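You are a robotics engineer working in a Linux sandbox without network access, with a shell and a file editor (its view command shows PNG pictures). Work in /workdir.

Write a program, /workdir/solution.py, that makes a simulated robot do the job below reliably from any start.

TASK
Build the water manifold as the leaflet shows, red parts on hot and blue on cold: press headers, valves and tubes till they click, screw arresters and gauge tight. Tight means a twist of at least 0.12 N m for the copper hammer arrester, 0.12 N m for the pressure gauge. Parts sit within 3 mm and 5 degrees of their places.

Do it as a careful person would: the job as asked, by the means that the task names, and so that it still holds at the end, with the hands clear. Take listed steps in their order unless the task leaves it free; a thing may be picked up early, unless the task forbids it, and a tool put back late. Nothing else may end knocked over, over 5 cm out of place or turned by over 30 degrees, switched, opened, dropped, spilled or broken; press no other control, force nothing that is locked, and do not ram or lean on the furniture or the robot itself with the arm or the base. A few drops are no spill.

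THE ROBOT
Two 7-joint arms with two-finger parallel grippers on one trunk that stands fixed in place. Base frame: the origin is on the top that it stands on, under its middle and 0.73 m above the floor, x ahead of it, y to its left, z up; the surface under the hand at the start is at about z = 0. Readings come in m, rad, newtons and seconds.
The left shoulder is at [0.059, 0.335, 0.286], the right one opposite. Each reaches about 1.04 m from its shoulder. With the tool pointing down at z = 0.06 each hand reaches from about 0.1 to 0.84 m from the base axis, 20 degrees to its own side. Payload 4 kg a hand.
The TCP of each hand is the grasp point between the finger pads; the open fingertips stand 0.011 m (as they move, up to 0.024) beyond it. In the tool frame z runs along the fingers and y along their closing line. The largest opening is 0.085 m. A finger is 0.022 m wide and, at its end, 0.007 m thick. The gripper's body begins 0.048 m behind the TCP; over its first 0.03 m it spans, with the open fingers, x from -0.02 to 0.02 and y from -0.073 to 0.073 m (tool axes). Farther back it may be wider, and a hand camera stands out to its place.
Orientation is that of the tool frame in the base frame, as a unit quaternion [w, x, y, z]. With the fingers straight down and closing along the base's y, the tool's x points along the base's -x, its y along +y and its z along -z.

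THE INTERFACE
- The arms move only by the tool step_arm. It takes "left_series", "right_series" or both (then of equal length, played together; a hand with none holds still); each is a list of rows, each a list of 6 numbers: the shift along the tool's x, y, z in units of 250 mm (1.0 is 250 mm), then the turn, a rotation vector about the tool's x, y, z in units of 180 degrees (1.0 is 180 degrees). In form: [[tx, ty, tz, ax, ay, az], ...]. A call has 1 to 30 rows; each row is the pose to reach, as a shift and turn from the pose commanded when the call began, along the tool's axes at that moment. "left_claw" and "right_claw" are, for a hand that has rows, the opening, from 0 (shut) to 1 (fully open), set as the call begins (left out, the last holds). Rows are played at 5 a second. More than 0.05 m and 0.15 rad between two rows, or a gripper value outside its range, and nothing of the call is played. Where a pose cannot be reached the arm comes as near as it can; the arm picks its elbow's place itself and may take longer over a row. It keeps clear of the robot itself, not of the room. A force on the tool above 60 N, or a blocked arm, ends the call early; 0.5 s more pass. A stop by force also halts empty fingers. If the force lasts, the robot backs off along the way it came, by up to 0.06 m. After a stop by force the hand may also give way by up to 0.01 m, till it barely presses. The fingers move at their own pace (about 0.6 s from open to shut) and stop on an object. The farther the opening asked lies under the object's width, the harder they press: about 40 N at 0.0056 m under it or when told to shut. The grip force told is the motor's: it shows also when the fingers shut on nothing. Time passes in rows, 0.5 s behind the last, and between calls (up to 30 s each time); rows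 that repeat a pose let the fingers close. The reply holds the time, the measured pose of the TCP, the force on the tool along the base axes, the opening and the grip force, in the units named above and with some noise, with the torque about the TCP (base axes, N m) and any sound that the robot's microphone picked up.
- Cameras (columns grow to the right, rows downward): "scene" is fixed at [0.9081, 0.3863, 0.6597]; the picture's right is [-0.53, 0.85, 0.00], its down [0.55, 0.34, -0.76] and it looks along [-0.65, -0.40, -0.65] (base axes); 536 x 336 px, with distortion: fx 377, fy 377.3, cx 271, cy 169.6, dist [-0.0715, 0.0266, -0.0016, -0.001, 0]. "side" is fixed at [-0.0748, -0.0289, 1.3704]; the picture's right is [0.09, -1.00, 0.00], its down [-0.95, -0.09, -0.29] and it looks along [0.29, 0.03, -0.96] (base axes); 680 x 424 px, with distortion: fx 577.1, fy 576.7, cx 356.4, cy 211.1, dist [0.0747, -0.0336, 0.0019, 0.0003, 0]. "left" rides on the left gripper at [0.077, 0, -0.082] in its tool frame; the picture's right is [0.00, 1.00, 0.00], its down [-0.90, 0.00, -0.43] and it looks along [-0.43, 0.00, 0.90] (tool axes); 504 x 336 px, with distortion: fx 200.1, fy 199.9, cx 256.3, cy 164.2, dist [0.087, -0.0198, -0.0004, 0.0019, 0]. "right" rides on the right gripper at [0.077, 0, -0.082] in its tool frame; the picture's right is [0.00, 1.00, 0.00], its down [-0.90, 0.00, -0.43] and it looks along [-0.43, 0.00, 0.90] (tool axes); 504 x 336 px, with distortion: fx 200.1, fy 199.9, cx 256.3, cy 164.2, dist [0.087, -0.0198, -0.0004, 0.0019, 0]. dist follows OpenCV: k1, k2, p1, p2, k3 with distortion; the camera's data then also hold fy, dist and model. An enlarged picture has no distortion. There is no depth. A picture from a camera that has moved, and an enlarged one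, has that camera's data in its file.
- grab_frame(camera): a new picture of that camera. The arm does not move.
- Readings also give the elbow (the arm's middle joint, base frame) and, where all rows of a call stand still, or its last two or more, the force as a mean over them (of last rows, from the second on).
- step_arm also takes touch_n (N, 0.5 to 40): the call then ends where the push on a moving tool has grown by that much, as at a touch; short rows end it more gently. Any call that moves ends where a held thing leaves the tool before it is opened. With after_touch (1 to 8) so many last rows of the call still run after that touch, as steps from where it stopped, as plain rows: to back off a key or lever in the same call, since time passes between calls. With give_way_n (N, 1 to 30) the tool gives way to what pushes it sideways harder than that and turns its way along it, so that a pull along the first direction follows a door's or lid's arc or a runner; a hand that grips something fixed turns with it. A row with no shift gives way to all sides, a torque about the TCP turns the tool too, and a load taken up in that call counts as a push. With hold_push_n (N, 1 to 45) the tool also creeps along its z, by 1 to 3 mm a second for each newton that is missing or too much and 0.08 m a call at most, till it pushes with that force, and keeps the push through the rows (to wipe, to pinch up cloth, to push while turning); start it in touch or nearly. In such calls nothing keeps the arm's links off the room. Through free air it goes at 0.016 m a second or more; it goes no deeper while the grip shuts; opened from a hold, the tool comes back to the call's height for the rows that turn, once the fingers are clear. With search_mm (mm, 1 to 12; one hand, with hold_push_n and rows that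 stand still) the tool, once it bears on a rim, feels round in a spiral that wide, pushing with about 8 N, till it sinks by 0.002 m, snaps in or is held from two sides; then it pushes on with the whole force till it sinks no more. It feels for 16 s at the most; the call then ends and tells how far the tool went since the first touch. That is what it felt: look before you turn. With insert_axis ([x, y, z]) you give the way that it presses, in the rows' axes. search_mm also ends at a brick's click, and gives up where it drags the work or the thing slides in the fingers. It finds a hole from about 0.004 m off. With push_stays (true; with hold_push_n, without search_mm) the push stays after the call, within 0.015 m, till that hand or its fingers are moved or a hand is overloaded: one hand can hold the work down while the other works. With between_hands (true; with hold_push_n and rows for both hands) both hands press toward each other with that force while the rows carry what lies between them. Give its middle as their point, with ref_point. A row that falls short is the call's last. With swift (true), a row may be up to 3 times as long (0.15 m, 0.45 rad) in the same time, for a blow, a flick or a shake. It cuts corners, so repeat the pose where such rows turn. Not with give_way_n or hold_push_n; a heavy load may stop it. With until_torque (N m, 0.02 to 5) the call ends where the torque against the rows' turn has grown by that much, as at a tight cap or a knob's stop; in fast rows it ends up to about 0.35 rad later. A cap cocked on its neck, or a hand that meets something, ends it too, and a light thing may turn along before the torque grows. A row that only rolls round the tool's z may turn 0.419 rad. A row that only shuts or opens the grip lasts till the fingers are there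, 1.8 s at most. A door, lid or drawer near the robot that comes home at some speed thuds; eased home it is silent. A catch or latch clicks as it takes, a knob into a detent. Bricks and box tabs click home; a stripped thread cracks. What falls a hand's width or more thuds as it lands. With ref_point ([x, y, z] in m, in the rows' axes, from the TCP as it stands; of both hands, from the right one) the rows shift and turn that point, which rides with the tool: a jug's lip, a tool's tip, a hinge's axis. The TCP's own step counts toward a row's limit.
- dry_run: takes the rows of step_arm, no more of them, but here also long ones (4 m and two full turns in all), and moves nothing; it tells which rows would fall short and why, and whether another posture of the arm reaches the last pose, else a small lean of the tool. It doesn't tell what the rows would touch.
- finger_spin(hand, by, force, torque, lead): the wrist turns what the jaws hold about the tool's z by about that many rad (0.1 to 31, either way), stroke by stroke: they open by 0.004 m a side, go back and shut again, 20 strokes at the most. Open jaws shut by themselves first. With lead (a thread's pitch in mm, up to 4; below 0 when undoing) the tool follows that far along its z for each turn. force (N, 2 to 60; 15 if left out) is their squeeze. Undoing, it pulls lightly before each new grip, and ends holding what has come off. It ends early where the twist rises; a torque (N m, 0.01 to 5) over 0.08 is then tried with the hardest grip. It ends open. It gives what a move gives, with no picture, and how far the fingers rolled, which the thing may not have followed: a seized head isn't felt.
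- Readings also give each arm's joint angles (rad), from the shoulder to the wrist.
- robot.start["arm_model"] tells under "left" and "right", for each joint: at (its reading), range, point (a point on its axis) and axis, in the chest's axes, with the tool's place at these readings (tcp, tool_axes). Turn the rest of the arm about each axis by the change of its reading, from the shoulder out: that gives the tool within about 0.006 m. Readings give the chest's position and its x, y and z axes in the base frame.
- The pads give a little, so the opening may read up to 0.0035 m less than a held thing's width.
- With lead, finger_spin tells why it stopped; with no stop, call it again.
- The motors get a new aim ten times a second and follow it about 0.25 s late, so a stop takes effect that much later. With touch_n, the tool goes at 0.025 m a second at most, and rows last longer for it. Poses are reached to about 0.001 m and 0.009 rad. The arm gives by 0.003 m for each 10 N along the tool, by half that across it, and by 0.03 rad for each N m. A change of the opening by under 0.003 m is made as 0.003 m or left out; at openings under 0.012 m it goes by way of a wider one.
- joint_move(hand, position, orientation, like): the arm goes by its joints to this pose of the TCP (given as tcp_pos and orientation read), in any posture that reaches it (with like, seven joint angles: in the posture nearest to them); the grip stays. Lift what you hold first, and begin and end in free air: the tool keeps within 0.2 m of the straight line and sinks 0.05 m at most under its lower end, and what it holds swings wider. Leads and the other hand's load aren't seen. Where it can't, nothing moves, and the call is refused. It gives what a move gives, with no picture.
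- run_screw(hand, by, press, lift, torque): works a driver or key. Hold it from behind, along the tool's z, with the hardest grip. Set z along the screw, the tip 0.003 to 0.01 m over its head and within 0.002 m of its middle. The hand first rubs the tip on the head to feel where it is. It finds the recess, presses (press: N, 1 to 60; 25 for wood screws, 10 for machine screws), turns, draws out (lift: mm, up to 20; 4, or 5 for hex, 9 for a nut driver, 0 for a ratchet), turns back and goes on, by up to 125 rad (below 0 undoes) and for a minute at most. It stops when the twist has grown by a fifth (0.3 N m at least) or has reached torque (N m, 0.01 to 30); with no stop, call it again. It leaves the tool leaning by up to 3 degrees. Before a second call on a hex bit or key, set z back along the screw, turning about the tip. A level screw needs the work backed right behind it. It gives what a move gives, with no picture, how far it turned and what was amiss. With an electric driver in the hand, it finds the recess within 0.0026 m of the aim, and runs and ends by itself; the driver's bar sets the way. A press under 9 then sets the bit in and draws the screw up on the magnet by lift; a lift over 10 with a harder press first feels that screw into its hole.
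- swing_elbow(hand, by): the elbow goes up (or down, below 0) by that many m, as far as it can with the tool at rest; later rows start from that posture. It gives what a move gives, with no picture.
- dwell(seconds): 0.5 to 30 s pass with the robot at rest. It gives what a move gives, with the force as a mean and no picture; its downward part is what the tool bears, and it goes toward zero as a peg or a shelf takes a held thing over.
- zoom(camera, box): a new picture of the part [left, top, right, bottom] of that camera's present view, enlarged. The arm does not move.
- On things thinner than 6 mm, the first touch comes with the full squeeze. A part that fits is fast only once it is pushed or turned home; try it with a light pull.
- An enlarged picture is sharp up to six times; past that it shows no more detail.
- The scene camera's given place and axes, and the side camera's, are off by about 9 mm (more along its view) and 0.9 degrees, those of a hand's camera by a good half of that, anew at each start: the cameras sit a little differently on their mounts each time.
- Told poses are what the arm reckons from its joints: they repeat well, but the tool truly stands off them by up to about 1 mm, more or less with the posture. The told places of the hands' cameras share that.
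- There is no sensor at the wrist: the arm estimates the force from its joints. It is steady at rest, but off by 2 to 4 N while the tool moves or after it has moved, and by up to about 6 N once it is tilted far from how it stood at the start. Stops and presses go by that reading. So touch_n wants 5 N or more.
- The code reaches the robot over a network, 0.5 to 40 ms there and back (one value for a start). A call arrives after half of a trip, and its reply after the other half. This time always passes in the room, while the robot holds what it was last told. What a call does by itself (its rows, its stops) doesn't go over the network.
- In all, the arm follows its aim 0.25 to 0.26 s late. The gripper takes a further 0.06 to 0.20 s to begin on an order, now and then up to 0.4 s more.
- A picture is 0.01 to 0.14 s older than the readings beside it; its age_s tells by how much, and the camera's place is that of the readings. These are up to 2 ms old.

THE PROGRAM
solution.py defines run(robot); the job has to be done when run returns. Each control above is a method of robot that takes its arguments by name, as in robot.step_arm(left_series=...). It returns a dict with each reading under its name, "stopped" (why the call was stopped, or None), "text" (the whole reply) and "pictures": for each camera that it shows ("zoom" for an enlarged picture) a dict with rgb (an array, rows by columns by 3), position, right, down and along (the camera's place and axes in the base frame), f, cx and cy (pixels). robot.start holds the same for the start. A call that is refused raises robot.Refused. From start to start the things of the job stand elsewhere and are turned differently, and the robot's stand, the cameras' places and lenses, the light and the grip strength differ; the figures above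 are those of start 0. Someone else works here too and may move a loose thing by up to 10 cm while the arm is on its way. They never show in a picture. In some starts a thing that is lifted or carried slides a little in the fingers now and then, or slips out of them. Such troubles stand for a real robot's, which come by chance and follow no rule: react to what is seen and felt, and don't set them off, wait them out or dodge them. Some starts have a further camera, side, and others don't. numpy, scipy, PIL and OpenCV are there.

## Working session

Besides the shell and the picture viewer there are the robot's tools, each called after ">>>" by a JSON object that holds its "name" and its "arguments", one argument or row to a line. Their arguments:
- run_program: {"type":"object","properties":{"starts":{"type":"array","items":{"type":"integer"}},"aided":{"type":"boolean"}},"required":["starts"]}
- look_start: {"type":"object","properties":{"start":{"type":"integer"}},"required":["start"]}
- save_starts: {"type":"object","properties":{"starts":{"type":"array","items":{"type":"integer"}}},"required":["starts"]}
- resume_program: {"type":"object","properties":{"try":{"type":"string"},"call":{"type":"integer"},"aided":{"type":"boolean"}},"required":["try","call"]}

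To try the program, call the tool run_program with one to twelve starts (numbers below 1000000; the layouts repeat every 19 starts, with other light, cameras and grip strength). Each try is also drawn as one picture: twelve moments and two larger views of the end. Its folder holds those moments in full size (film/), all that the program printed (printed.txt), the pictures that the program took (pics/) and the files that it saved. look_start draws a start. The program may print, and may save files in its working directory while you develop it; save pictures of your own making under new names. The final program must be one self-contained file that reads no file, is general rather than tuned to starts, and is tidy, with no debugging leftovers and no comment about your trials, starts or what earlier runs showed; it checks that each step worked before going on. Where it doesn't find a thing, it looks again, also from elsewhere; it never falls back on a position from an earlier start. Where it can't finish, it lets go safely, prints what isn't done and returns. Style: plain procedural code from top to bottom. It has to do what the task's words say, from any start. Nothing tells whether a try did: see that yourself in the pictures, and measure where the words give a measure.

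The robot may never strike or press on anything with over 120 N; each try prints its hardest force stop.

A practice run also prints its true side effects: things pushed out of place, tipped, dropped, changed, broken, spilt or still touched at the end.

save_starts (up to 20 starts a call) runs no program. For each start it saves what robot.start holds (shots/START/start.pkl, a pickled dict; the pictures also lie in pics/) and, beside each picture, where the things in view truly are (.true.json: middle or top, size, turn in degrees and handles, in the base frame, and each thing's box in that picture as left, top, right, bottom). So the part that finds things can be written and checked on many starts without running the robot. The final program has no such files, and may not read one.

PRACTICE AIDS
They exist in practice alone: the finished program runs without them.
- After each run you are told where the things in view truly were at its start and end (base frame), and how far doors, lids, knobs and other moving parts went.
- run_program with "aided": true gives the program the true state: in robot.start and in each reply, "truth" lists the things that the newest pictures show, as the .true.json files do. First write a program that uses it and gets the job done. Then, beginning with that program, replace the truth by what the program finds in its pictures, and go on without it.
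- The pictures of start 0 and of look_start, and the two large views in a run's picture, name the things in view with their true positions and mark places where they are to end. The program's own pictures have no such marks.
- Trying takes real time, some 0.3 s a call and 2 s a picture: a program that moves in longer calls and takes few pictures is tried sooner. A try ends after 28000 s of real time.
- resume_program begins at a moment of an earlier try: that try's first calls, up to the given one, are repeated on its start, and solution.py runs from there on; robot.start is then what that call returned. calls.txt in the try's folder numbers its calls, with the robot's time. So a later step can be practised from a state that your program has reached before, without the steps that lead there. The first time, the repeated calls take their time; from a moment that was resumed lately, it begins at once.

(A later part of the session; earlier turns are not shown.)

```bash
cd /workdir; cat src/g_plan.py
```

```text
# ---------------------------------------------------------------- choosing a grasp

SCREWED = ("gauge", "arrester")
# Grasps from above: the point between the pads (mm), the width, the headings of the tool (degrees), and a cost.
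TOP_GRASPS = {
    "header": [((0, y, z), 30, (90, 270), abs(y) / 40 + (z - 24) / 8) for y in (0, -12, 12, -25, 25) for z in (24, 30)],
    "valve": [((6.25, 0, 32), 37.9, (90, 270), 0), ((0, 0, 44), 25.4, (180,), 5)],
    "arrester": [((0, 0, 85), 26.9, range(0, 360, 30), 0)],
    "gauge": [((0, 0, 38), 48, range(0, 360, 15), 0)],
    "tube": [((0, 0, z), 16, range(0, 360, 30), (z - 58) / 20) for z in (58, 75)],
}
# Grasps across a lying part: the point between the pads, the width, the line that they have to close along, and a cost.
SIDE_GRASPS = {
    "valve": [((6.25, 0, z), 37.9, X, abs(z - 30) / 12) for z in (30, 20, 40)] + [((0, 0, z), 25.4, Y, 1.5) for z in (14, 46)]
             + [((0, 0, z), 25.4, None, 5) for z in (-1, 61)],
    "arrester": [((0, 0, z), 26.9, None, abs(z - 58) / 25) for z in (58, 70, 45, 84, 30)] + [((0, 0, 5), 23, None, 4)],
    "tube": [((0, 0, z), 16, None, abs(z - 50) / 25) for z in (50, 65, 35, 80, 12)],
    "gauge": [((0, 0, 38), 48, None, 0), ((0, 0, 7), 23, None, 2)],
}
NO_PLAN = dict(cost=np.inf)


def upright(part):
    return part["pose"][2, 2] > 0.98


def upside_down(part):
    return part["pose"][2, 2] < -0.98


def perched(part):
    return part.get("perched", False)


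def pinch(frame, width, depth):
    """The tool pointing down the frame's z, with the frame's origin that deep between the fingers."""
    return frame @ DOWN @ shift(z=depth - fingertip(width))


def lying_frame(part):
    """Axes along a lying part, level across it, and upward."""
    axis = part["pose"][:3, 2]
    across = np.cross(Z, axis) / norm(np.cross(Z, axis))
    frame = np.eye(4)
    frame[:3, :3] = np.c_[axis, across, np.cross(axis, across)]
    return frame


def top_grasps(part, pose):
    return [(pinch(pose @ shift(*np.multiply(point, MM)) @ turn(Z * heading * DEG) @ turn(Y * lean * DEG), width * MM, 0.01),
             width * MM, cost + abs(lean) / 5)
            for point, width, headings, cost in TOP_GRASPS[part["kind"]] for heading in headings for lean in (0, -8, 8, -16, 16)]


def side_grasps(part):
    """Grasps across a part that lies or leans. A header is taken by a stub, or by the hexagon under it."""
    kind, pose, ways = part["kind"], part["pose"], []
    frame, floor = lying_frame(part), corners(part)[:, 2].min()
    places = SIDE_GRASPS.get(kind) or [((0, y, 49), 18.5, Y, abs(y) / 30) for y in PORTS[part["name"].split()[0]][-3:-1]]
    for (place, width, line, cost), tilt, roll in itertools.product(places, range(-90, 91, 10), (0, -12, 12, -22, 22, -35, 35)):
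        point, axes = apply(pose, np.array([place]) * MM)[0], frame @ turn(X * roll * DEG) @ turn(Y * tilt * DEG)
        askew = line is not None and abs(axes[:3, 1] @ pose[:3, :3] @ line) < 0.935
        if axes[2, 2] < 0.45 or askew or kind == "header" and (tilt < 0 or roll):
            continue
        depth = min((point[2] - floor - 0.0022 - np.abs(axes[2, :2]) @ [0.011, width * MM / 2 + 0.011]) / axes[2, 2], 0.008)
        for less, heading in itertools.product((0, 0.005) if perched(part) else (0,), (0, np.pi)):
            if depth - less > (0.0012 if roll or less else -0.003):
                ways.append((pinch(shift(*point) @ axes @ turn(Z * heading), width * MM, depth - less), width * MM, cost + abs(roll) / 8 + 200 * less))
    if kind == "valve":
        centre = shift(*pose[:3, 3] + 0.03 * pose[:3, 2]) @ frame
        ways += [(pinch(centre @ turn(X * roll * DEG) @ shift(y=aside) @ turn(Z * heading * DEG), 0.06, depth), 0.06, 1 + (depth < 0) + 200 * abs(aside))
                 for heading in (90, 270) for roll in (0, -8, 8, -16, 16, -30, 30) for depth in (0.005, -0.004) for aside in (0, -0.006, 0.006)]
    return ways


def grasps(part):
    """Ways to take a part as it rests: the tool's pose, the width and a cost."""
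    kind, pose = part["kind"], part["pose"]
    if upright(part):
        return top_grasps(part, pose)
    if not upside_down(part):
        return side_grasps(part)
    point, width = SIDE_GRASPS[kind][0][:2]
    centre = pose @ shift(*np.multiply(point, MM)) @ DOWN
    ways = [(pinch(centre @ turn(Z * heading * DEG) @ turn(Y * lean * DEG), width * MM, depth), width * MM, 0)
            for heading in range(90, 450, 180 if kind == "valve" else 30) for lean in (-55, -40, 40, 55) for depth in (0.006, -0.004)]
    return ways + (top_grasps(part, pose @ END_OVER_END[kind]) if kind in END_OVER_END else [])


def pose_costs(hand, poses, width, things):
    """For each tool pose: what it costs to come down to it, the posture there, and how wide the fingers may open."""
    costs, joints, openings = np.full(len(poses), np.inf), np.zeros((len(poses), 7)), np.zeros(len(poses))
    things = things + [BERTH]
    shut = clearance(place_balls(poses, gripper_balls(width)), things)
    some = np.flatnonzero(shut > 0.0012)
    if len(some):
        options, cost = postures(hand, np.r_[poses[some], shift(z=0.05) @ poses[some]])
        cost = (cost[:len(some)] + cost[len(some):]) / 2
        reached = np.isfinite(cost).any(1)
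        some, options, cost = some[reached], options[:len(some)][reached], cost[reached]
    if len(some):
        best = np.argsort(cost, axis=1)[:, :4]
        options, cost = np.take_along_axis(options, best[..., None], 1), np.take_along_axis(cost, best, 1)
        cost[clearance(forward(hand, options)[1][..., [0, 1, 4, 5, 6], :], things) < 0.005] = np.inf
        gaps = np.minimum(shut[some], [clearance(place_balls(poses[some], gripper_balls(width + extra)), things) for extra in (0.014, 0.007)])
        gaps = np.minimum(gaps, clearance(place_balls(shift(z=0.04) @ poses[some], gripper_balls(width + 0.007)), things))
        tight = np.where(gaps > 0.0012, np.maximum(0.006 - gaps, 0) ** 2 / 0.002 ** 2, np.inf) + [[0], [1.2]]
        costs[some], joints[some] = cost.min(1) + tight.min(0), options[np.arange(len(some)), cost.argmin(1)]
        openings[some] = width + np.where(tight.argmin(0), 0.007, 0.014)
    return costs, joints, openings


def by_width(ways):
    for width in sorted({way[1] for way in ways}):
        yield width, [np.array(column) for column in zip(*[way for way in ways if way[1] == width])]


def ease(part, things):
    """The cost of the easiest grasp of a part among these things."""
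    return min((costs + pose_costs(hand, poses, width, things)[0]).min() for width, (poses, _, costs) in by_width(grasps(part)) for hand in HANDS)


def plan(part, goals, goal_costs, steepest):
    """The best hand, grasp and goal for moving a part, with the tool no further than so steep from upright at the goal."""
    things, best = others(part), NO_PLAN
    goals, goal_costs = goals[np.isfinite(goal_costs)], goal_costs[np.isfinite(goal_costs)]
    ways = [(pose, width, cost, inv(part["pose"]) @ pose) for pose, width, cost in grasps(part)]
    ways = [way for way in ways if len(goals) and (goals[0] @ way[3])[2, 2] < -np.cos(steepest)]
    for hand, (width, (poses, _, costs, holds)) in itertools.product(HANDS, by_width(ways)):
        pick_costs, pick_joints, openings = pose_costs(hand, poses, width, things)
        costs = costs + pick_costs + (2 + poses[:, 2, 2] + (goals[0] @ holds)[:, 2, 2]) ** 2 + 0.7 * (hand != state.get("hand", hand))
        costs += [4 * sum(hand == h and np.abs(hold - old).max() < 0.02 for h, old in part.get("tried", [])) for hold in holds]
        for k in np.argsort(costs)[:12 + 150 // len(goals)]:
            if costs[k] + goal_costs.min() < best["cost"]:
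                place_costs, joints, releases = pose_costs(hand, goals @ holds[k], width, things)
                total = costs[k] + goal_costs + place_costs + 0.2 * np.abs(joints - pick_joints[k]).max(1)
                if total.min() < best["cost"]:
                    best = dict(cost=total.min(), hand=hand, hold=holds[k], grasp=poses[k], width=width, opening=openings[k],
                                goal=goals[total.argmin()], release=releases[total.argmin()], aim="table")
    return best


def plan_mounting(part, target):
    goals = target @ yaws(12 if part["kind"] in ROUND else 1)
    return dict(plan(part, goals, np.zeros(len(goals)), (3 if part["kind"] in SCREWED else 20) * DEG), aim="place")


def free_places(part, rest, target):
    """Poses on free spots of the table that a hand can also reach the part's place on the board from, and their costs."""
    things, spots = others(part), table_spots(0.03)
    ring = np.concatenate([yaws(12)[:, :3, 0] * radius for radius in (0.015, 0.035, 0.06)]) + 0.012 * Z
    spots = spots[clearance(as_balls(spots[:, None] + ring), things) > 0.004]
    spots = spots[on_table(spots, 0.08)]
    costs = []
    for hand in HANDS:
        down = postures(hand, np.array([shift(*spot + 0.08 * Z) @ DOWN @ turn(Z * np.pi) for spot in spots]))[1].min(1)
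        leaning = [pinch(shift(*target[:3, 3] + 0.06 * Z) @ turn(Z * a * DEG) @ turn(Y * 10 * DEG), 0.03, 0) for a in range(0, 360, 45)]
        costs.append(down + min(postures(hand, np.array(leaning))[1].min(), 40))
    room = clearance(as_balls(spots[:, None] + 0.16 * Z, 0.15), things)
    costs = np.min(costs, axis=0) + 3 * norm(spots - target[:3, 3], axis=1) + 3 * norm(spots - middle(part), axis=1) - 20 * np.minimum(room, 0)
    costs += sum(5 * (norm(spots - spot, axis=1) < 0.06) for spot, slant in part.get("stays", []) if abs(slant - rest[2, 2]) < 0.3)
    poses, pose_cost = [np.zeros((0, 4, 4))], []
    while len(poses) < 8 and np.isfinite(costs).any():
        spot = spots[costs.argmin()]
        poses.append(shift(*spot) @ yaws(18) @ rest)
        pose_cost += [costs.min()] * 18
        costs = np.where(norm(spots - spot, axis=1) < 0.085, np.inf, costs)
    poses = np.concatenate(poses)
    return poses, np.where(room_at(part, shift(z=0.01) @ poses) > 0.012, pose_cost, np.inf)


def room_at(part, poses):
    return clearance(place_balls(poses, as_balls(part["shape"]["skin"])), others(part))


def plan_standing(part, target):
    """Stand a part up where a hand can take it in a way that also suits its place."""
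    goals, costs = free_places(part, np.eye(4), target)
    things, later = others(part), [np.full(len(goals), 20.0)]
    for hand, (width, (holds, _, extras)) in itertools.product(HANDS, by_width(top_grasps(part, np.eye(4)))):
        if part["kind"] not in ROUND:
            extras = extras + pose_costs(hand, target @ holds, width, things)[0]
            later += [extras[k] + pose_costs(hand, goals @ holds[k], width, things)[0] for k in np.argsort(extras)[:4] if extras[k] < 20]
    return plan(part, goals, costs + np.min(later, axis=0) - np.min(later, initial=20), 72 * DEG)


def all_rests(part):
    return [rest @ flip for rest in rests(part["name"]) for flip in (np.eye(4), END_OVER_END.get(part["kind"])) if flip is not None]


def as_it_rests(part):
    """The rest that is nearest to a part's pose; if none is near, the part is only laid level and left to roll."""
    rest = max(all_rests(part), key=lambda pose: pose[2, :3] @ part["pose"][2, :3])
    return rest if rest[2, :3] @ part["pose"][2, :3] > 0.85 else resting(part["name"], rotvec(inv(lying_frame(part)) @ part["pose"]))


def plan_lying(part, target, rest):
    """Lay a part where a hand that leans toward its top can take it to stand it up."""
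    goals, costs = free_places(part, rest, target)
    holds = [(cost, inv(rest) @ pose, width) for pose, width, cost in grasps(dict(part, pose=rest))]
    holds = sorted([way for way in holds if -0.8 < way[1][2, 2] < -0.45], key=lambda way: way[0])[:6]
    later = [pose_costs(hand, goals @ hold, width, others(part))[0] for hand in HANDS for _, hold, width in holds]
    return plan(part, goals, costs + np.min(later, axis=0), 60 * DEG) if later else NO_PLAN


def plan_shifting(part, target):
    return plan_lying(part, target, as_it_rests(part))


def plan_laying(part, target):
    rolls = yaws(12)[:6 if part["kind"] in ROUND else 1]
    options = [plan_lying(part, target, rest @ roll) for rest in all_rests(part) if abs(rest[2, 2]) < 0.7 for roll in rolls]
    return min(options, key=lambda option: option["cost"])


def plan_fetching(part, target):
    """Bring a part out into the open as it rests; each time to another spot and facing another way."""
    goals, costs = free_places(part, as_it_rests(part), target)
    return plan(part, goals, costs + np.random.default_rng(len(part["detours"])).uniform(0, 3, len(costs)), 50 * DEG)


def pushes(part):
    """Ways to push a lying part: the spot pushed (x along the push), the distance, a cost and the poses that the part goes through.
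    It is pushed along or across its length; a long one can also be swung round by its end."""
    shares, centre = np.arange(1, 17) / 16, shift(*middle(part)[:2])
    for frame in centre @ lying_frame(part) @ turn(Y * np.arcsin(part["pose"][2, 2])) @ yaws(4):
        rear, side = apply(inv(frame), corners(part)).min(0)[:2]
        for distance in (0.018, 0.035, 0.06, 0.1, 0.16, 0.23):
            yield frame @ shift(rear), distance, 20 * distance, [shift(*frame[:3, 0] * distance * k) @ part["pose"] for k in shares]
        for end in (side, -side) if 0.04 < -side < 0.06 else ():
            pivot = frame @ shift(y=0.3 * end)
            yield frame @ shift(rear, end), 0.01, 8, [twist(pivot, [0, 0, 0, 0, 0, -np.sign(end) * k / 2]) @ part["pose"] for k in shares]


def push_starts(part, spot):
    """Poses of the shut hand just behind the spot, from which its fingers meet the part; and their costs."""
    angles = np.array([0, -20, 20, -35, 35, -55, 55]) * DEG
    leans = np.array([turn(X * a) @ turn(Y * b) @ heading @ DOWN
                      for a in (*angles, -10 * DEG, 10 * DEG) for b in angles for heading in yaws(4) if abs(a * b) < 0.6])
    fingers, starts, costs = gripper_balls(0)[:FINGER_POINTS], [], []
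    points = apply(leans, fingers[:, :3])
    lowest = points[..., 2].min(1)
    for height, aside in itertools.product((0.004, 0.0175), (0, -0.007, 0.007)):
        front = np.where(points[..., 2] < lowest[:, None] + 0.025 - height, points[..., 0], -1).max(1)
        leans[:, :3, 3] = np.c_[-0.004 - front, aside - fingertip(0) * leans[:, 1, 2], height - lowest]
        starts.append(spot @ leans)
        costs.append(6 * (1 + leans[:, 2, 2]) + 100 * height + 200 * abs(aside))
    starts, costs = np.concatenate(starts), np.concatenate(costs)
    costs += sum(6 * (norm((starts - old)[:, :3, 3], axis=1) < 0.02) for old in part.get("pushed", []))
    meets = np.min([clearance(place_balls(shift(*spot[:3, 0] * k) @ starts, fingers), [part]) for k in (0.01, 0.02)], axis=0) < -0.002
    meets &= clearance(place_balls(starts, gripper_balls(0)), others(None)) > 0.0012
    return starts[meets], costs[meets]


def plan_pushing(part, _):
    """Push a lying part with the shut fingers to where there is room to take it."""
    things, best = others(part), NO_PLAN
    least = min(room_at(part, part["pose"][None])[0], 0) - 0.002
    for spot, distance, cost, course in pushes(part):
        if room_at(part, np.array(course)).min() < least or not on_table(apply(course[-1], part["shape"]["centre"][None]), 0.05)[0]:
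            continue
        way, cost = spot[:3, 0] * distance, cost + ease(dict(part, pose=course[-1]), things)
        starts, extras = push_starts(part, spot)
        for hand in HANDS:
            costs = cost + extras
            for share, weight in [(0, 1)] + [(k / distance, 0.015 / distance) for k in np.arange(distance, 0, -0.03)]:
                open_ = costs < best["cost"]
                costs[open_] += weight * pose_costs(hand, shift(*share * way) @ starts[open_], 0, things if share else things + [part])[0]
            if costs.min(initial=np.inf) < best["cost"]:
                best = dict(cost=costs.min(), hand=hand, grasp=starts[costs.argmin()], way=way, goal=course[-1], aim="push")
    return best


def plan_move(part, target):
    """The next move for a part: onto its place, else upright onto a free spot, else to where it can be stood up."""
    if upright(part):
        planners = (plan_mounting, 0), (plan_standing, 7)
    elif upside_down(part):
        planners = (plan_laying, 0), (plan_fetching, 7)
    else:
        planners = (plan_standing, 0), (plan_shifting, 5), (plan_pushing, 8), (plan_fetching, 12)
    best, detours = NO_PLAN, part.setdefault("detours", [])
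    for planner, extra in planners:
        extra *= 1 + 0.6 * detours.count(planner.__name__)
        if best["cost"] > extra + 4:
            option = planner(part, target)
            best = min(best, dict(option, cost=option["cost"] + extra, by=planner.__name__), key=lambda choice: choice["cost"])
    detours.append(best.get("by"))
    return best
```

```bash
cd /workdir; cat src/h_job.py
```

```text
# ---------------------------------------------------------------- handling the parts

# Heights (m) of a part's foot over its place: where it meets the rim of what takes it, and where it bears before going home.
RIM = {"header": 0.0163, "gauge": 0.01, "arrester": 0.01, "valve": 0.017, "tube": 0.017}
BEARS = {"header": 0.0015, "gauge": 0.006, "arrester": 0.006, "valve": 0.0012, "tube": 0.0012}
GONE_IN = 0.0085  # a foot lower than this is past the rim


def lower(hand, pose, beyond=0.0):
    """Go down gently to a pose, or a little beyond, till something is touched. Returns how high above the pose the tool ended."""
    height = np.inf
    while True:
        stopped = move(hand, shift(z=-beyond) @ pose, touch_n=8)["stopped"]
        before, height = height, tool(hand)[2, 3] - pose[2, 3]
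        if not stopped or height < 0.002 or height > before - 0.0015:
            return height


def headroom(pose, width, part):
    """How far a hand at this pose has to rise to have its fingers well above the part."""
    return corners(part)[:, 2].max() + 0.02 - apply(pose, gripper_balls(width)[:FINGER_POINTS, :3])[:, 2].min()


def lift_clear(hand, part):
    for _ in range(2):
        height = headroom(tool(hand), float(reading(hand, "gripper_width")), part)
        if height > 0.004:
            rise(hand, height, stride=0.012)


def centre_on_hub(gauge, picture):
    """The rim of the dial glints, so an upright gauge is placed by the black hub of its needle. Returns how dark that is."""
    offsets = grid((-0.007, -0.007), (0.007, 0.007), 0.0002)
    rings = (gauge["pose"][:3, 3] + 0.0485 * Z + offsets)[:, None] + 0.0014 * yaws(12)[:, :3, 0]
    brightness = picture["rgb"][..., 0][pixel_index(picture, rings)].mean(1)
    gauge["pose"] = shift(*offsets[brightness.argmin()]) @ gauge["pose"]
    return 1 - brightness.min() / (np.median(brightness) + 1)


def handle_edges(valve, picture, poses):
    """For a valve at each of the poses, how clearly the outline of its handle shows in the picture."""
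    edges = [outline_strength(picture, dict(pose=pose, shape=SHAPES[valve["name"] + " handle"])) for pose in poses]
    return np.array([strength.sum() / (len(strength) + 15) for strength in edges])


def face_handle(valve, picture):
    """The body of a standing valve looks alike from all sides, so it is turned to where its handle shows or may be hidden."""
    fit([valve], [picture], ON_TABLE, reaches=(6, 4, 2.5, 1.5))
    poses = valve["pose"] @ yaws(120)
    colour = likeness(valve["name"] + " handle", poses, [picture])
    valve["pose"] = poses[(np.where(colour > 0, colour, 0.35) + handle_edges(valve, picture, poses)).argmax()]


def measure(hand, part):
    """Correct a resting part's pose from a close picture. Returns whether it was there."""
    picture, before = take_of(hand, corners(part)), part["pose"]
    note_known([picture], others(part))
    if part["kind"] == "valve" and (upright(part) or upside_down(part)):
        face_handle(part, picture)
    if part["kind"] == "gauge" and upright(part):
        share = centre_on_hub(part, picture)
    else:
        share = fit([part], [picture], ANYHOW / 4 if perched(part) else ON_TABLE, reaches=(6, 4, 2.5, 1.5, 1))[0]
    score = likeness(part["name"], part["pose"][None], [picture])[0]
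    log("measure", part["name"], share, score, pp(inv(before) @ part["pose"]), error(part))  #dev
    least_share, least_score = (0.35, 0.22) if part.pop("just_found", False) else (0.58, 0.3)
    if share < least_share or score < least_score:
        part["pose"] = before
    return part["pose"] is not before


def cocked(name, home, pictures):
    """Sightings of a part that sits high and crooked in a hole or on a seat."""
    foot = shift(*home[:2, 3], apply(home, SHAPES[name]["corners"])[:, 2].min() + 0.005)
    poses = np.array([twist(foot, [0, 0, up, *axis * tilt * DEG]) @ home
                      for up in (0.004, 0.01) for axis in yaws(8)[:, :3, 0] for tilt in (7, 14, 21)])
    best = poses[np.argsort(-likeness(name, poses, pictures))[:8]]
    return [dict(item, perched=True) for item in rate(name, [polish(name, pose, pictures, [], ANYHOW) for pose in best], pictures, ON_SEAT)]


def recognise(part, pictures, spots, least):
    """The best sighting of a lost part: back in the hole or on the seat where it last was, on the table, or lying anyhow."""
    name, bare = part["name"], spots[clearance(as_balls(spots[:, None] + 0.012 * Z), others(None)) > 0]
    found = detect(name, 1, pictures, bare, least)
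    found += rate(name, [polish(name, home, pictures, [], ON_TABLE) for home in part.get("homes", [])], pictures, ON_TABLE)
    if max([item["rating"] for item in found] + [0]) < 0.5:
        found += detect(name, 1, pictures, spots, least, ANYHOW)
        found += [item for home in part.get("homes", []) for item in cocked(name, home, pictures)]
    log("sightings", [(round(item["rating"], 2), perched(item), error(item)) for item in found])  #dev
    return max([item for item in found if item["rating"] > least], key=lambda item: item["rating"] * (1 - 0.15 * perched(item)), default=None)


def find_again(part):
    """Look for a part that isn't where it was: round its last place first, then all over the table, and closer where in doubt."""
    part["lost"] = True
    point, pictures, spots = middle(part) * [1, 1, 0], [], apply(state["board"]["pose"], grid(*TABLE))
    rounds = [(functools.partial(look_at, point + 0.05 * yaws(3)[:, :3, 0], 0.3), 0.16, 0.36),
              (functools.partial(look_at, point - 0.13 * yaws(5)[:, :3, 0], 0.3), 0.3, 0.33)]
    rounds += [(functools.partial(look_round, distance, places), 2, min(least, 0.32)) for distance, places, least in SURVEY_VIEWS]
    for look, radius, least in rounds:
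        pictures += look()
        found = pictures and recognise(part, pictures, spots[norm(spots - point, axis=1) < radius], 0.2)
        if found and found["rating"] < 0.5:
            closer = look_at([middle(found)] * 3, 0.24) or pictures
            found = recognise(part, closer, spots[norm((spots - middle(found))[:, :2], axis=1) < 0.07], least)
        if found:
            break
    else:
        raise Trouble(f"the {part['name']} was not found again")
    # Which end is which does not show, so a part is taken to have turned as little as it could.
    before, moved = part["pose"], (middle(found) - middle(part)) * [1, 1, 0]
    poses = [found["pose"] @ flip for flip in (np.eye(4), END_OVER_END.get(part["kind"])) if flip is not None]
    pose = max(poses, key=lambda p: p[2, 1] * before[2, 1] + p[:3, 2] @ (0.5 * before[:3, 2] + 0.2 * moved / (norm(moved) + MM)))
    doubtful = part.get("doubtful") or norm(pose - before) > 0.1
    part.update(pose=pose, perched=perched(found), lost=False, doubtful=doubtful, just_found=True)
    log("found again", part["name"], perched(part), pp(pose), error(part))  #dev


def ready_fingers(hand, width):
    """Set the empty fingers for the next move; where there is no room for that, the arm folds away first."""
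    gaps = [clearance(place_balls(tool(hand)[None], gripper_balls(opening)), others(None) + [BERTH])[0]
            for opening in np.linspace(reading(hand, "gripper_width"), width, 4)]
    if min(gaps) < min(gaps[0] - 0.001, 0.005):
        log("no room to open", np.array(gaps) * 1000)  #dev
        park(hand)
    open_to(hand, width)


def approach(hand, part, move_):
    """Bring the fingers over the part, look, and lower them. Returns the grasp, or None if the move has to be planned anew."""
    planned, width = part["pose"], move_.get("width", 0)
    park(other_hand(hand))
    ready_fingers(hand, move_.get("opening", 0))
    lift = shift(z=headroom(move_["grasp"], width + 0.014, part))
    travel(hand, lift @ move_["grasp"], then=move_["grasp"])
    if not measure(hand, part):
        part["lost"] = True
        return None
    if part["kind"] in ROUND and abs(planned[2, 2]) > 0.98:
        part["pose"] = shift(*(part["pose"] - planned)[:3, 3]) @ planned
    grasp = part["pose"] @ inv(planned) @ move_["grasp"]
    if norm(rotvec(inv(grasp) @ move_["grasp"])) > 0.3 or not np.isfinite(pose_costs(hand, grasp[None], width, others(part))[0][0]):
        return None
    move(hand, lift @ grasp)
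    if lower(hand, grasp) > 0.003:
        raise Trouble(f"the fingers did not get down beside the {part['name']}")
    return grasp


def grip(hand, part, grasp, move_):
    """Shut the fingers on the part and lift it."""
    width = open_to(hand, 0)
    log("grip", part["name"], width * 1000, error(part))  #dev
    if abs(width - move_["width"]) > 0.004:
        open_to(hand, max(width + 0.007, move_["opening"]))
        raise Trouble(f"the grip on the {part['name']} failed")
    off = (inv(grasp) @ tool(hand))[:3, 3]
    part.update(hold=move_["hold"] @ shift(off[0], 0, off[2]), width=width, homes=[part["pose"]] * int(upright(part) or upside_down(part)), perched=False)
    rise(hand, 0.035, stride=0.012)
    check_grip(hand, part)


def holds(hand, part):
    return "hold" in part and reading(hand, "gripper_width") > 0.003


def check_grip(hand, part):
    part["pose"] = tool(hand) @ inv(part["hold"])
    if abs(reading(hand, "gripper_width") - part["width"]) > 0.006:
        raise Trouble(f"the {part['name']} slipped in the fingers")


def check_hold(hand, part, picture):
    """See whether the part still sits in the fingers as it was taken, has slid down in them or has turned."""
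    expected, views = tool(hand) @ inv(part["hold"]), []
    for slide, sideways, tilt, doubt in ((0.01, 0.01, 0.01, 0), (6, 0.01, 0.01, 0.1), (5, 3, 6, 0.25)):
        part["pose"] = expected
        share = fit([part], [picture], np.r_[np.array([sideways, sideways, slide]) * MM, np.full(3, tilt * DEG)], reaches=(7, 4, 2.5, 1.5, 1))[0]
        views.append((share - doubt, part["pose"]))
    part["pose"] = max(views, key=lambda view_: view_[0])[1]
    log("hold", np.round([v[0] for v in views], 2), pp(inv(expected) @ part["pose"]), error(part))  #dev
    if norm(rotvec(inv(expected) @ part["pose"])) > 3 * DEG:
        raise Trouble(f"the {part['name']} sits askew in the fingers")
    part["hold"] = inv(part["pose"]) @ tool(hand)


def check_handle(valve, picture):
    """The handle of a valve that is held by it has to lie flat on the pad; its outline tells."""
    angles = np.arange(-48, 49, 2)
    scores = handle_edges(valve, picture, [valve["pose"] @ turn(Z * angle * DEG) for angle in angles])
    log("handle", angles[scores.argmax()], scores.max(), scores[np.abs(angles) <= 4].max())  #dev
    if scores.max() > scores[np.abs(angles) <= 4].max() + 0.08:
        raise Trouble(f"the {valve['name']} sits turned in the fingers")


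def let_go(hand, part, opening):
    """Open the fingers and lift them clear of the part."""
    part["pose"] = tool(hand) @ inv(part.pop("hold"))
    open_to(hand, opening)
    lift_clear(hand, part)


def set_down(hand, part, goal, opening, slack=0.0):
    """Put the held part on the table. The slack is how much further it may stand out of the fingers than is known."""
    travel(hand, shift(z=0.025 + slack) @ goal @ part["hold"], part, then=goal @ part["hold"])
    check_grip(hand, part)
    height = lower(hand, goal @ part["hold"], beyond=0.008)
    log("set down", part["name"], height * 1000)  #dev
    check_grip(hand, part)
    if height > 0.014 + slack:
        state["things"].append(thing("unknown", shift(*goal[:2, 3])))
        rise(hand, 0.03)
        raise Trouble(f"the spot for the {part['name']} was not free")
    let_go(hand, part, opening)
    part["pose"] = goal
    part.setdefault("stays", []).append((middle(part) * [1, 1, 0], goal[2, 2]))


def put_away(hand, part, rest, width):
    """Set a held part down on a free spot, upright if its hold allows, else as it rested before."""
    for pose in (np.eye(4), rest):
        goals, costs = free_places(part, pose, part["pose"])
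        place_costs, _, openings = pose_costs(hand, goals @ part["hold"], width, others(part))
        if (pose @ part["hold"])[2, 2] < -0.3 and np.isfinite(costs + place_costs).any():
            best = (costs + place_costs).argmin()
            if part["lost"]:
                rise(hand, 0.03, touch_n=10)
            return set_down(hand, part, goals[best], openings[best], slack=0.035)
    raise Trouble(f"there is no free spot for the {part['name']}")


def push_aside(hand, part, grasp, move_):
    way = move_["way"] / norm(move_["way"])
    line = np.array([shift(*way * k * MM) @ grasp for k in range(40)])
    slack = (clearance(place_balls(line, gripper_balls(0)), [part]) < 0).argmax() * MM
    move(hand, shift(*move_["way"] + slack * way) @ grasp, stride=0.005, touch_n=15)
    move(hand, shift(*-0.004 * way) @ aim(hand))
    lift_clear(hand, part)
    part["pose"] = move_["goal"]
    part.setdefault("pushed", []).append(grasp)
    part["lost"] = perched(part) or not measure(hand, part)


def height_over(hand, part, goal):
    return (tool(hand) @ inv(part["hold"]))[2, 3] - goal[2, 3]


def press(hand, force, **options):
    """Push straight down with that force, then ease off."""
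    step(hand, np.eye(4), rests=6, hold_push_n=force, insert_axis=(-tool(hand)[2, :3]).tolist(), **options)
    log("pressed", force, state["readings"].get("heard"), pp(tool(hand)), reading(hand, "contact_force"))  #dev
    rise(hand, max(reading(hand, "contact_force")[2] - 4, 0) / 2500)


def line_up(hand, part, goal, seat):
    """See a held tube's foot and the socket close under it in one picture. Returns the goal that brings the two together."""
    picture = take_of(hand, goal[:3, 3] + [0, 0, 0.019] + 0.017 * np.r_[np.eye(3), -np.eye(3)])
    part["pose"] = tool(hand) @ inv(part["hold"])
    before = part["pose"], seat["pose"]
    shares = fit([part, seat], [picture], np.array([2, 2, 0.02, 0.3, 0.3, 0.3]) * MM, reaches=(3, 2, 1.2, 0.8))
    offset = ((seat["pose"] - before[1]) - (part["pose"] - before[0]))[:3, 3] * [1, 1, 0]
    log("line up", np.round(shares, 2), (part["pose"] - before[0])[:2, 3] * 1000, (seat["pose"] - before[1])[:2, 3] * 1000)  #dev
    part["pose"], seat["pose"] = before
    return shift(*offset) @ goal if min(shares) > 0.4 else goal


def insert(hand, part, goal, seat):
    """Bring the held part over its seat, line it up by sight and lower it in. Returns its goal as seen from there."""
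    kind = part["kind"]
    for _ in range(3):
        travel(hand, shift(z=RIM[kind] + 0.022) @ goal @ part["hold"], part, then=goal @ part["hold"])
        check_grip(hand, part)
        picture = take_of(hand, np.r_[corners(part), goal[:3, 3] + 0.04 * np.r_[np.eye(3), -np.eye(3)]])
        check_hold(hand, part, picture)
        if kind == "valve" and part["width"] > 0.03:
            check_handle(part, picture)
        known = seat["pose"]
        share = fit([seat], [picture], np.array([1.5, 1.5, 0.02, 0.3, 0.3, 2]) * MM, reaches=(3, 2, 1.2, 1))[0]
        log("seat", seat["name"], share, pp(inv(known) @ seat["pose"]), error(seat))  #dev
        if share < 0.3:
            seat["pose"] = known
        goal = seat["pose"] @ inv(known) @ goal
        over, aimed = shift(z=RIM[kind] + 0.007) @ goal @ part["hold"], goal
        if not np.isfinite(postures(hand, over)[1]).any():
            raise Trouble(f"the {hand} hand does not reach the place of the {part['name']}")
        move(hand, over)
        if kind == "tube":
            aimed = line_up(hand, part, goal, seat)
            move(hand, shift(z=RIM[kind] + 0.005) @ aimed @ part["hold"])
        lower(hand, shift(z=BEARS[kind]) @ aimed @ part["hold"], beyond=0.008)
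        log("touch", part["name"], pp(inv(goal) @ tool(hand) @ inv(part["hold"])))  #dev
        if height_over(hand, part, goal) > GONE_IN:
            press(hand, 12, search_mm=4)
            log("searched", pp(inv(goal) @ tool(hand) @ inv(part["hold"])))  #dev
        check_grip(hand, part)
        if height_over(hand, part, goal) < GONE_IN:
            return goal
        rise(hand, 0.025, stride=0.01)
    raise Trouble(f"the {part['name']} would not go onto its seat")


def screw_tight(hand):
    """Turn the held part till the twist is well over what is asked. Returns whether it came to that."""
    for _ in range(4):
        state["aim"].pop(hand, None)
        reply = call("finger_spin", hand=hand, by=25, force=15, torque=0.3, lead=2)
        log("spin", reply["stopped"], reply.get("fingers rolled"), pp(tool(hand)))  #dev
        if reply["stopped"]:
            break
    return "torque asked" in str(reply["stopped"])


def press_with_fingertips(hand, part):
    """Press a part home from above with the shut fingers of the hand that can stand most upright there."""
    top = part["shape"]["corners"][:, 2].max() - 0.021 * (part["name"] == "red header")
    poses = np.array([pinch(part["pose"] @ shift(z=top) @ heading @ turn(Y * lean * DEG), 0, 0) for heading in yaws(12) for lean in (0, 4, 8, 16)])
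    costs = {one: pose_costs(one, poses, 0, others(part))[0] + 25 * norm(poses[:, :2, 2], axis=1)
             + (1 - poses[:, :3, 0] @ tool(hand)[:3, 0] if one == hand else 3) for one in HANDS}
    hand = state["hand"] = min(HANDS, key=lambda one: costs[one].min())
    pose, clicks = poses[costs[hand].argmin()], state["clicks"]
    log("fingertip costs", [round(c.min(), 1) for c in costs.values()], pp(pose), error(part))  #dev
    park(other_hand(hand))
    ready_fingers(hand, 0)
    travel(hand, shift(z=0.02) @ pose, then=pose)
    height = lower(hand, pose, beyond=0.005)
    log("fingertips", height * 1000)  #dev
    for force in (38, 45):
        if state["clicks"] == clicks and abs(height) < 0.005:
            press(hand, force)
    lift_clear(hand, part)


def straighten(hand, part, move_):
    """Turn a valve that sits loose on its stub till its handle points as it should; once it has clicked it is locked."""
    goal = part["pose"]
    for last in (False, False, False, True):
        angle = rotvec(goal @ inv(part["pose"]))[2] if measure(hand, part) else 0
        if abs(angle) < 2.5 * DEG:
            break
        if last:
            raise Trouble(f"the handle of the {part['name']} would not stand straight")
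        grasp = part["pose"] @ move_["hold"]
        move(hand, shift(z=headroom(grasp, move_["release"], part)) @ grasp)
        if lower(hand, grasp) < 0.003:
            open_to(hand, 0)
            change = twist(shift(*part["pose"][:3, 3]), [0, 0, 0, 0, 0, angle])
            move(hand, change @ aim(hand))
            log("straighten", angle / DEG, state["readings"]["stopped"], reading(hand, "moment"))  #dev
            part["pose"] = change @ part["pose"]
            open_to(hand, move_["release"])
        lift_clear(hand, part)
    part["pose"] = goal


def fasten(hand, part, move_, seat):
    """Put the held part on its seat and press or screw it home."""
    clicks = state["clicks"]
    goal = insert(hand, part, move_["goal"], seat)
    may_be_turned = part["kind"] == "valve" and move_["width"] < 0.03
    if part["kind"] in SCREWED:
        part["loose"] = not screw_tight(hand)
    elif state["clicks"] == clicks and not may_be_turned:
        press(hand, 30)
    let_go(hand, part, move_["release"])
    part["pose"] = goal
    if part["kind"] not in SCREWED:
        if state["clicks"] == clicks and part["kind"] == "valve":
            straighten(hand, part, move_)
        if state["clicks"] == clicks:
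            press_with_fingertips(hand, part)
        part["loose"] = state["clicks"] == clicks
    if part["loose"] and part["kind"] in END_OVER_END:
        # It only clicks the right way up, and its two ends look alike.
        part["pose"] = goal @ END_OVER_END[part["kind"]] if part.get("doubtful") else goal
        part["doubtful"] = not part.get("doubtful")
    log("fastened", part["name"], not part["loose"], error(part))  #dev


def carry_out(part, move_, seat):
    """Make one planned move with a part. If it goes wrong, leave the hand empty and clear."""
    log("move", part["name"], move_["aim"], move_["hand"], move_["cost"], pp(move_["grasp"]), "->", pp(move_["goal"]))  #dev
    hand = state["hand"] = move_["hand"]
    hold, rest = inv(part["pose"]) @ move_["grasp"], as_it_rests(part)
    try:
        grasp = approach(hand, part, move_)
        if grasp is None:
            return
        if move_["aim"] == "push":
            return push_aside(hand, part, grasp, move_)
        grip(hand, part, grasp, move_)
        if move_["aim"] == "table":
            set_down(hand, part, move_["goal"], move_["release"])
        else:
            part["homes"].append(shift(z=BEARS[part["kind"]]) @ move_["goal"])
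            fasten(hand, part, move_, seat)
    except Trouble as trouble:
        print("Trying again:", trouble)
        log("TROUBLE", trouble)  #dev
        if "hold" not in part or holds(hand, part):
            part.setdefault("tried", []).append((hand, hold))
        recover(hand, part, rest)


def recover(hand, part, rest):
    """After a move that went wrong: put the part down if it is still held, and note whether it has to be looked for.
    The closing fingers may have caught a slipping part again, in a hold that is not known."""
    taken = part.get("width")
    for last in (False, False, True):
        if "hold" in part:
            call("dwell", seconds=0.5)
            part.update(pose=tool(hand) @ inv(part["hold"]), width=float(reading(hand, "gripper_width")))
            part["lost"] = last or abs(part["width"] - taken) > 0.003
        if holds(hand, part) and not last:
            try:
                put_away(hand, part, rest, max(taken, part["width"]))
            except Trouble as trouble:
                print("Trying again:", trouble)
                log("TROUBLE", trouble)  #dev
        elif holds(hand, part):
            lower(hand, shift(z=-corners(part)[:, 2].min()) @ tool(hand), beyond=0.005)
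            let_go(hand, part, max(taken, part["width"]) + 0.01)
        else:
            part.pop("hold", None)
    lift_clear(hand, part)


def mount(name, seat, place):
    """Mount one part of this name at a place given in its seat's frame. Returns the part."""
    for _ in range(25):
        snap()  #dev
        for part in state["things"]:
            if part.get("lost"):
                find_again(part)
        target = seat["pose"] @ place
        parts = [item for item in state["things"] if item.get("loose") and item["name"] == name]
        for part in sorted(parts, key=lambda item: norm(middle(item) - target[:3, 3]) - abs(item["pose"][2, 2])):
            move_ = plan_move(part, target)
            if np.isfinite(move_["cost"]):
                break
        else:
            raise Trouble(f"no {name} can be taken")
        carry_out(part, move_, seat)
        if not part["loose"]:
            return part
    raise Trouble(f"the {name} could not be mounted")


def make_room(steps):
    """Fetch out the parts that the growing manifold would shut in."""
    planned = {"board": state["board"]}
    for label, name, seat, place in steps:
        planned[label] = thing(name, planned[seat]["pose"] @ place)
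    fixed = [item for item in state["things"] if not item.get("loose") or item["kind"] == "tube"]
    for part in [item for item in state["things"] if item.get("loose") and item["kind"] in ("valve", "arrester")] * 3:
        ahead = list(itertools.takewhile(lambda item: item["kind"] != "tube", planned.values()))
        target = [item for item in ahead if item["name"] == part["name"]][-1]
        if not upright(part) and ease(part, fixed + ahead[:[item is target for item in ahead].index(True)]) > 8:
            move_ = plan_move(part, target["pose"])
            if np.isfinite(move_["cost"]):
                carry_out(part, move_, None)
            if part.get("lost"):
                find_again(part)


# ---------------------------------------------------------------- the job

def leaflet_steps():
    """In order: what each step is called, its part, what that sits on, and its place there (valve handles to the front)."""
    def on_port(label, name, colour, index):
        return label, name, f"{colour} header", shift(0, PORTS[colour][index] * MM, 0.034) @ turn(Z * np.pi)

    rows = [(colour, k) for colour in ("blue", "red") for k in (1, 2, 3)]
    return ([(f"{colour} header", f"{colour} header", "board", shift(ROW_X[colour] * MM, 0, 0.018)) for colour in ("blue", "red")]
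            + [on_port("gauge", "gauge", "blue", 0), on_port("cold arrester", "arrester", "blue", 1), on_port("hot arrester", "arrester", "red", 0)]
            + [on_port(f"{colour} valve {k}", f"{colour} valve", colour, k - 4) for colour, k in rows]
            + [(f"{colour} tube {k}", f"{colour} tube", f"{colour} valve {k}", shift(z=0.042)) for colour, k in rows])


def build(done):
    if done: return resume_build(done)  #dev
    survey()
    make_room(leaflet_steps())
    done["board"] = state["board"]
    for label, name, seat, place in leaflet_steps():
        done[label] = mount(name, done[seat], place)


def withdraw():
    """Put down what is still held and fold both arms away."""
    jobs = [functools.partial(recover, state["hand"], part, as_it_rests(part)) for part in state["things"] if "hold" in part]
    for job in jobs + [functools.partial(park, hand) for hand in HANDS]:
        try:
            job()
        except (Trouble, state["robot"].Refused) as trouble:
            print("While withdrawing:", trouble)


def camera_mount(hand):
    """Where a hand camera is told to sit in its tool's frame."""
    lens = state["robot"].start["pictures"][hand]
    eye = shift(*lens["position"])
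    eye[:3, :3] = Rotation.from_matrix(np.c_[lens["right"], lens["down"], lens["along"]]).as_matrix()
    return inv(tool(hand)) @ eye


def run(robot):
    state.clear()
    state.update(robot=robot, readings=dict(robot.start), aim={}, clicks=0, things=[thing("stand", np.eye(4))])
    done = {}
    state["done"] = done  #dev
    restore(0)  #dev
    state["mount"] = {hand: camera_mount(hand) for hand in HANDS}
    restore(1)  #dev
    try:
        build(done)
    except (Trouble, robot.Refused) as trouble:
        print("Stopped:", trouble)
    finally: dump()  #dev
    withdraw()
    missing = [label for label, *_ in leaflet_steps() if label not in done]
    print("Not done: " + ", ".join(missing) if missing else "The manifold is built.")
    dump()  #dev
```

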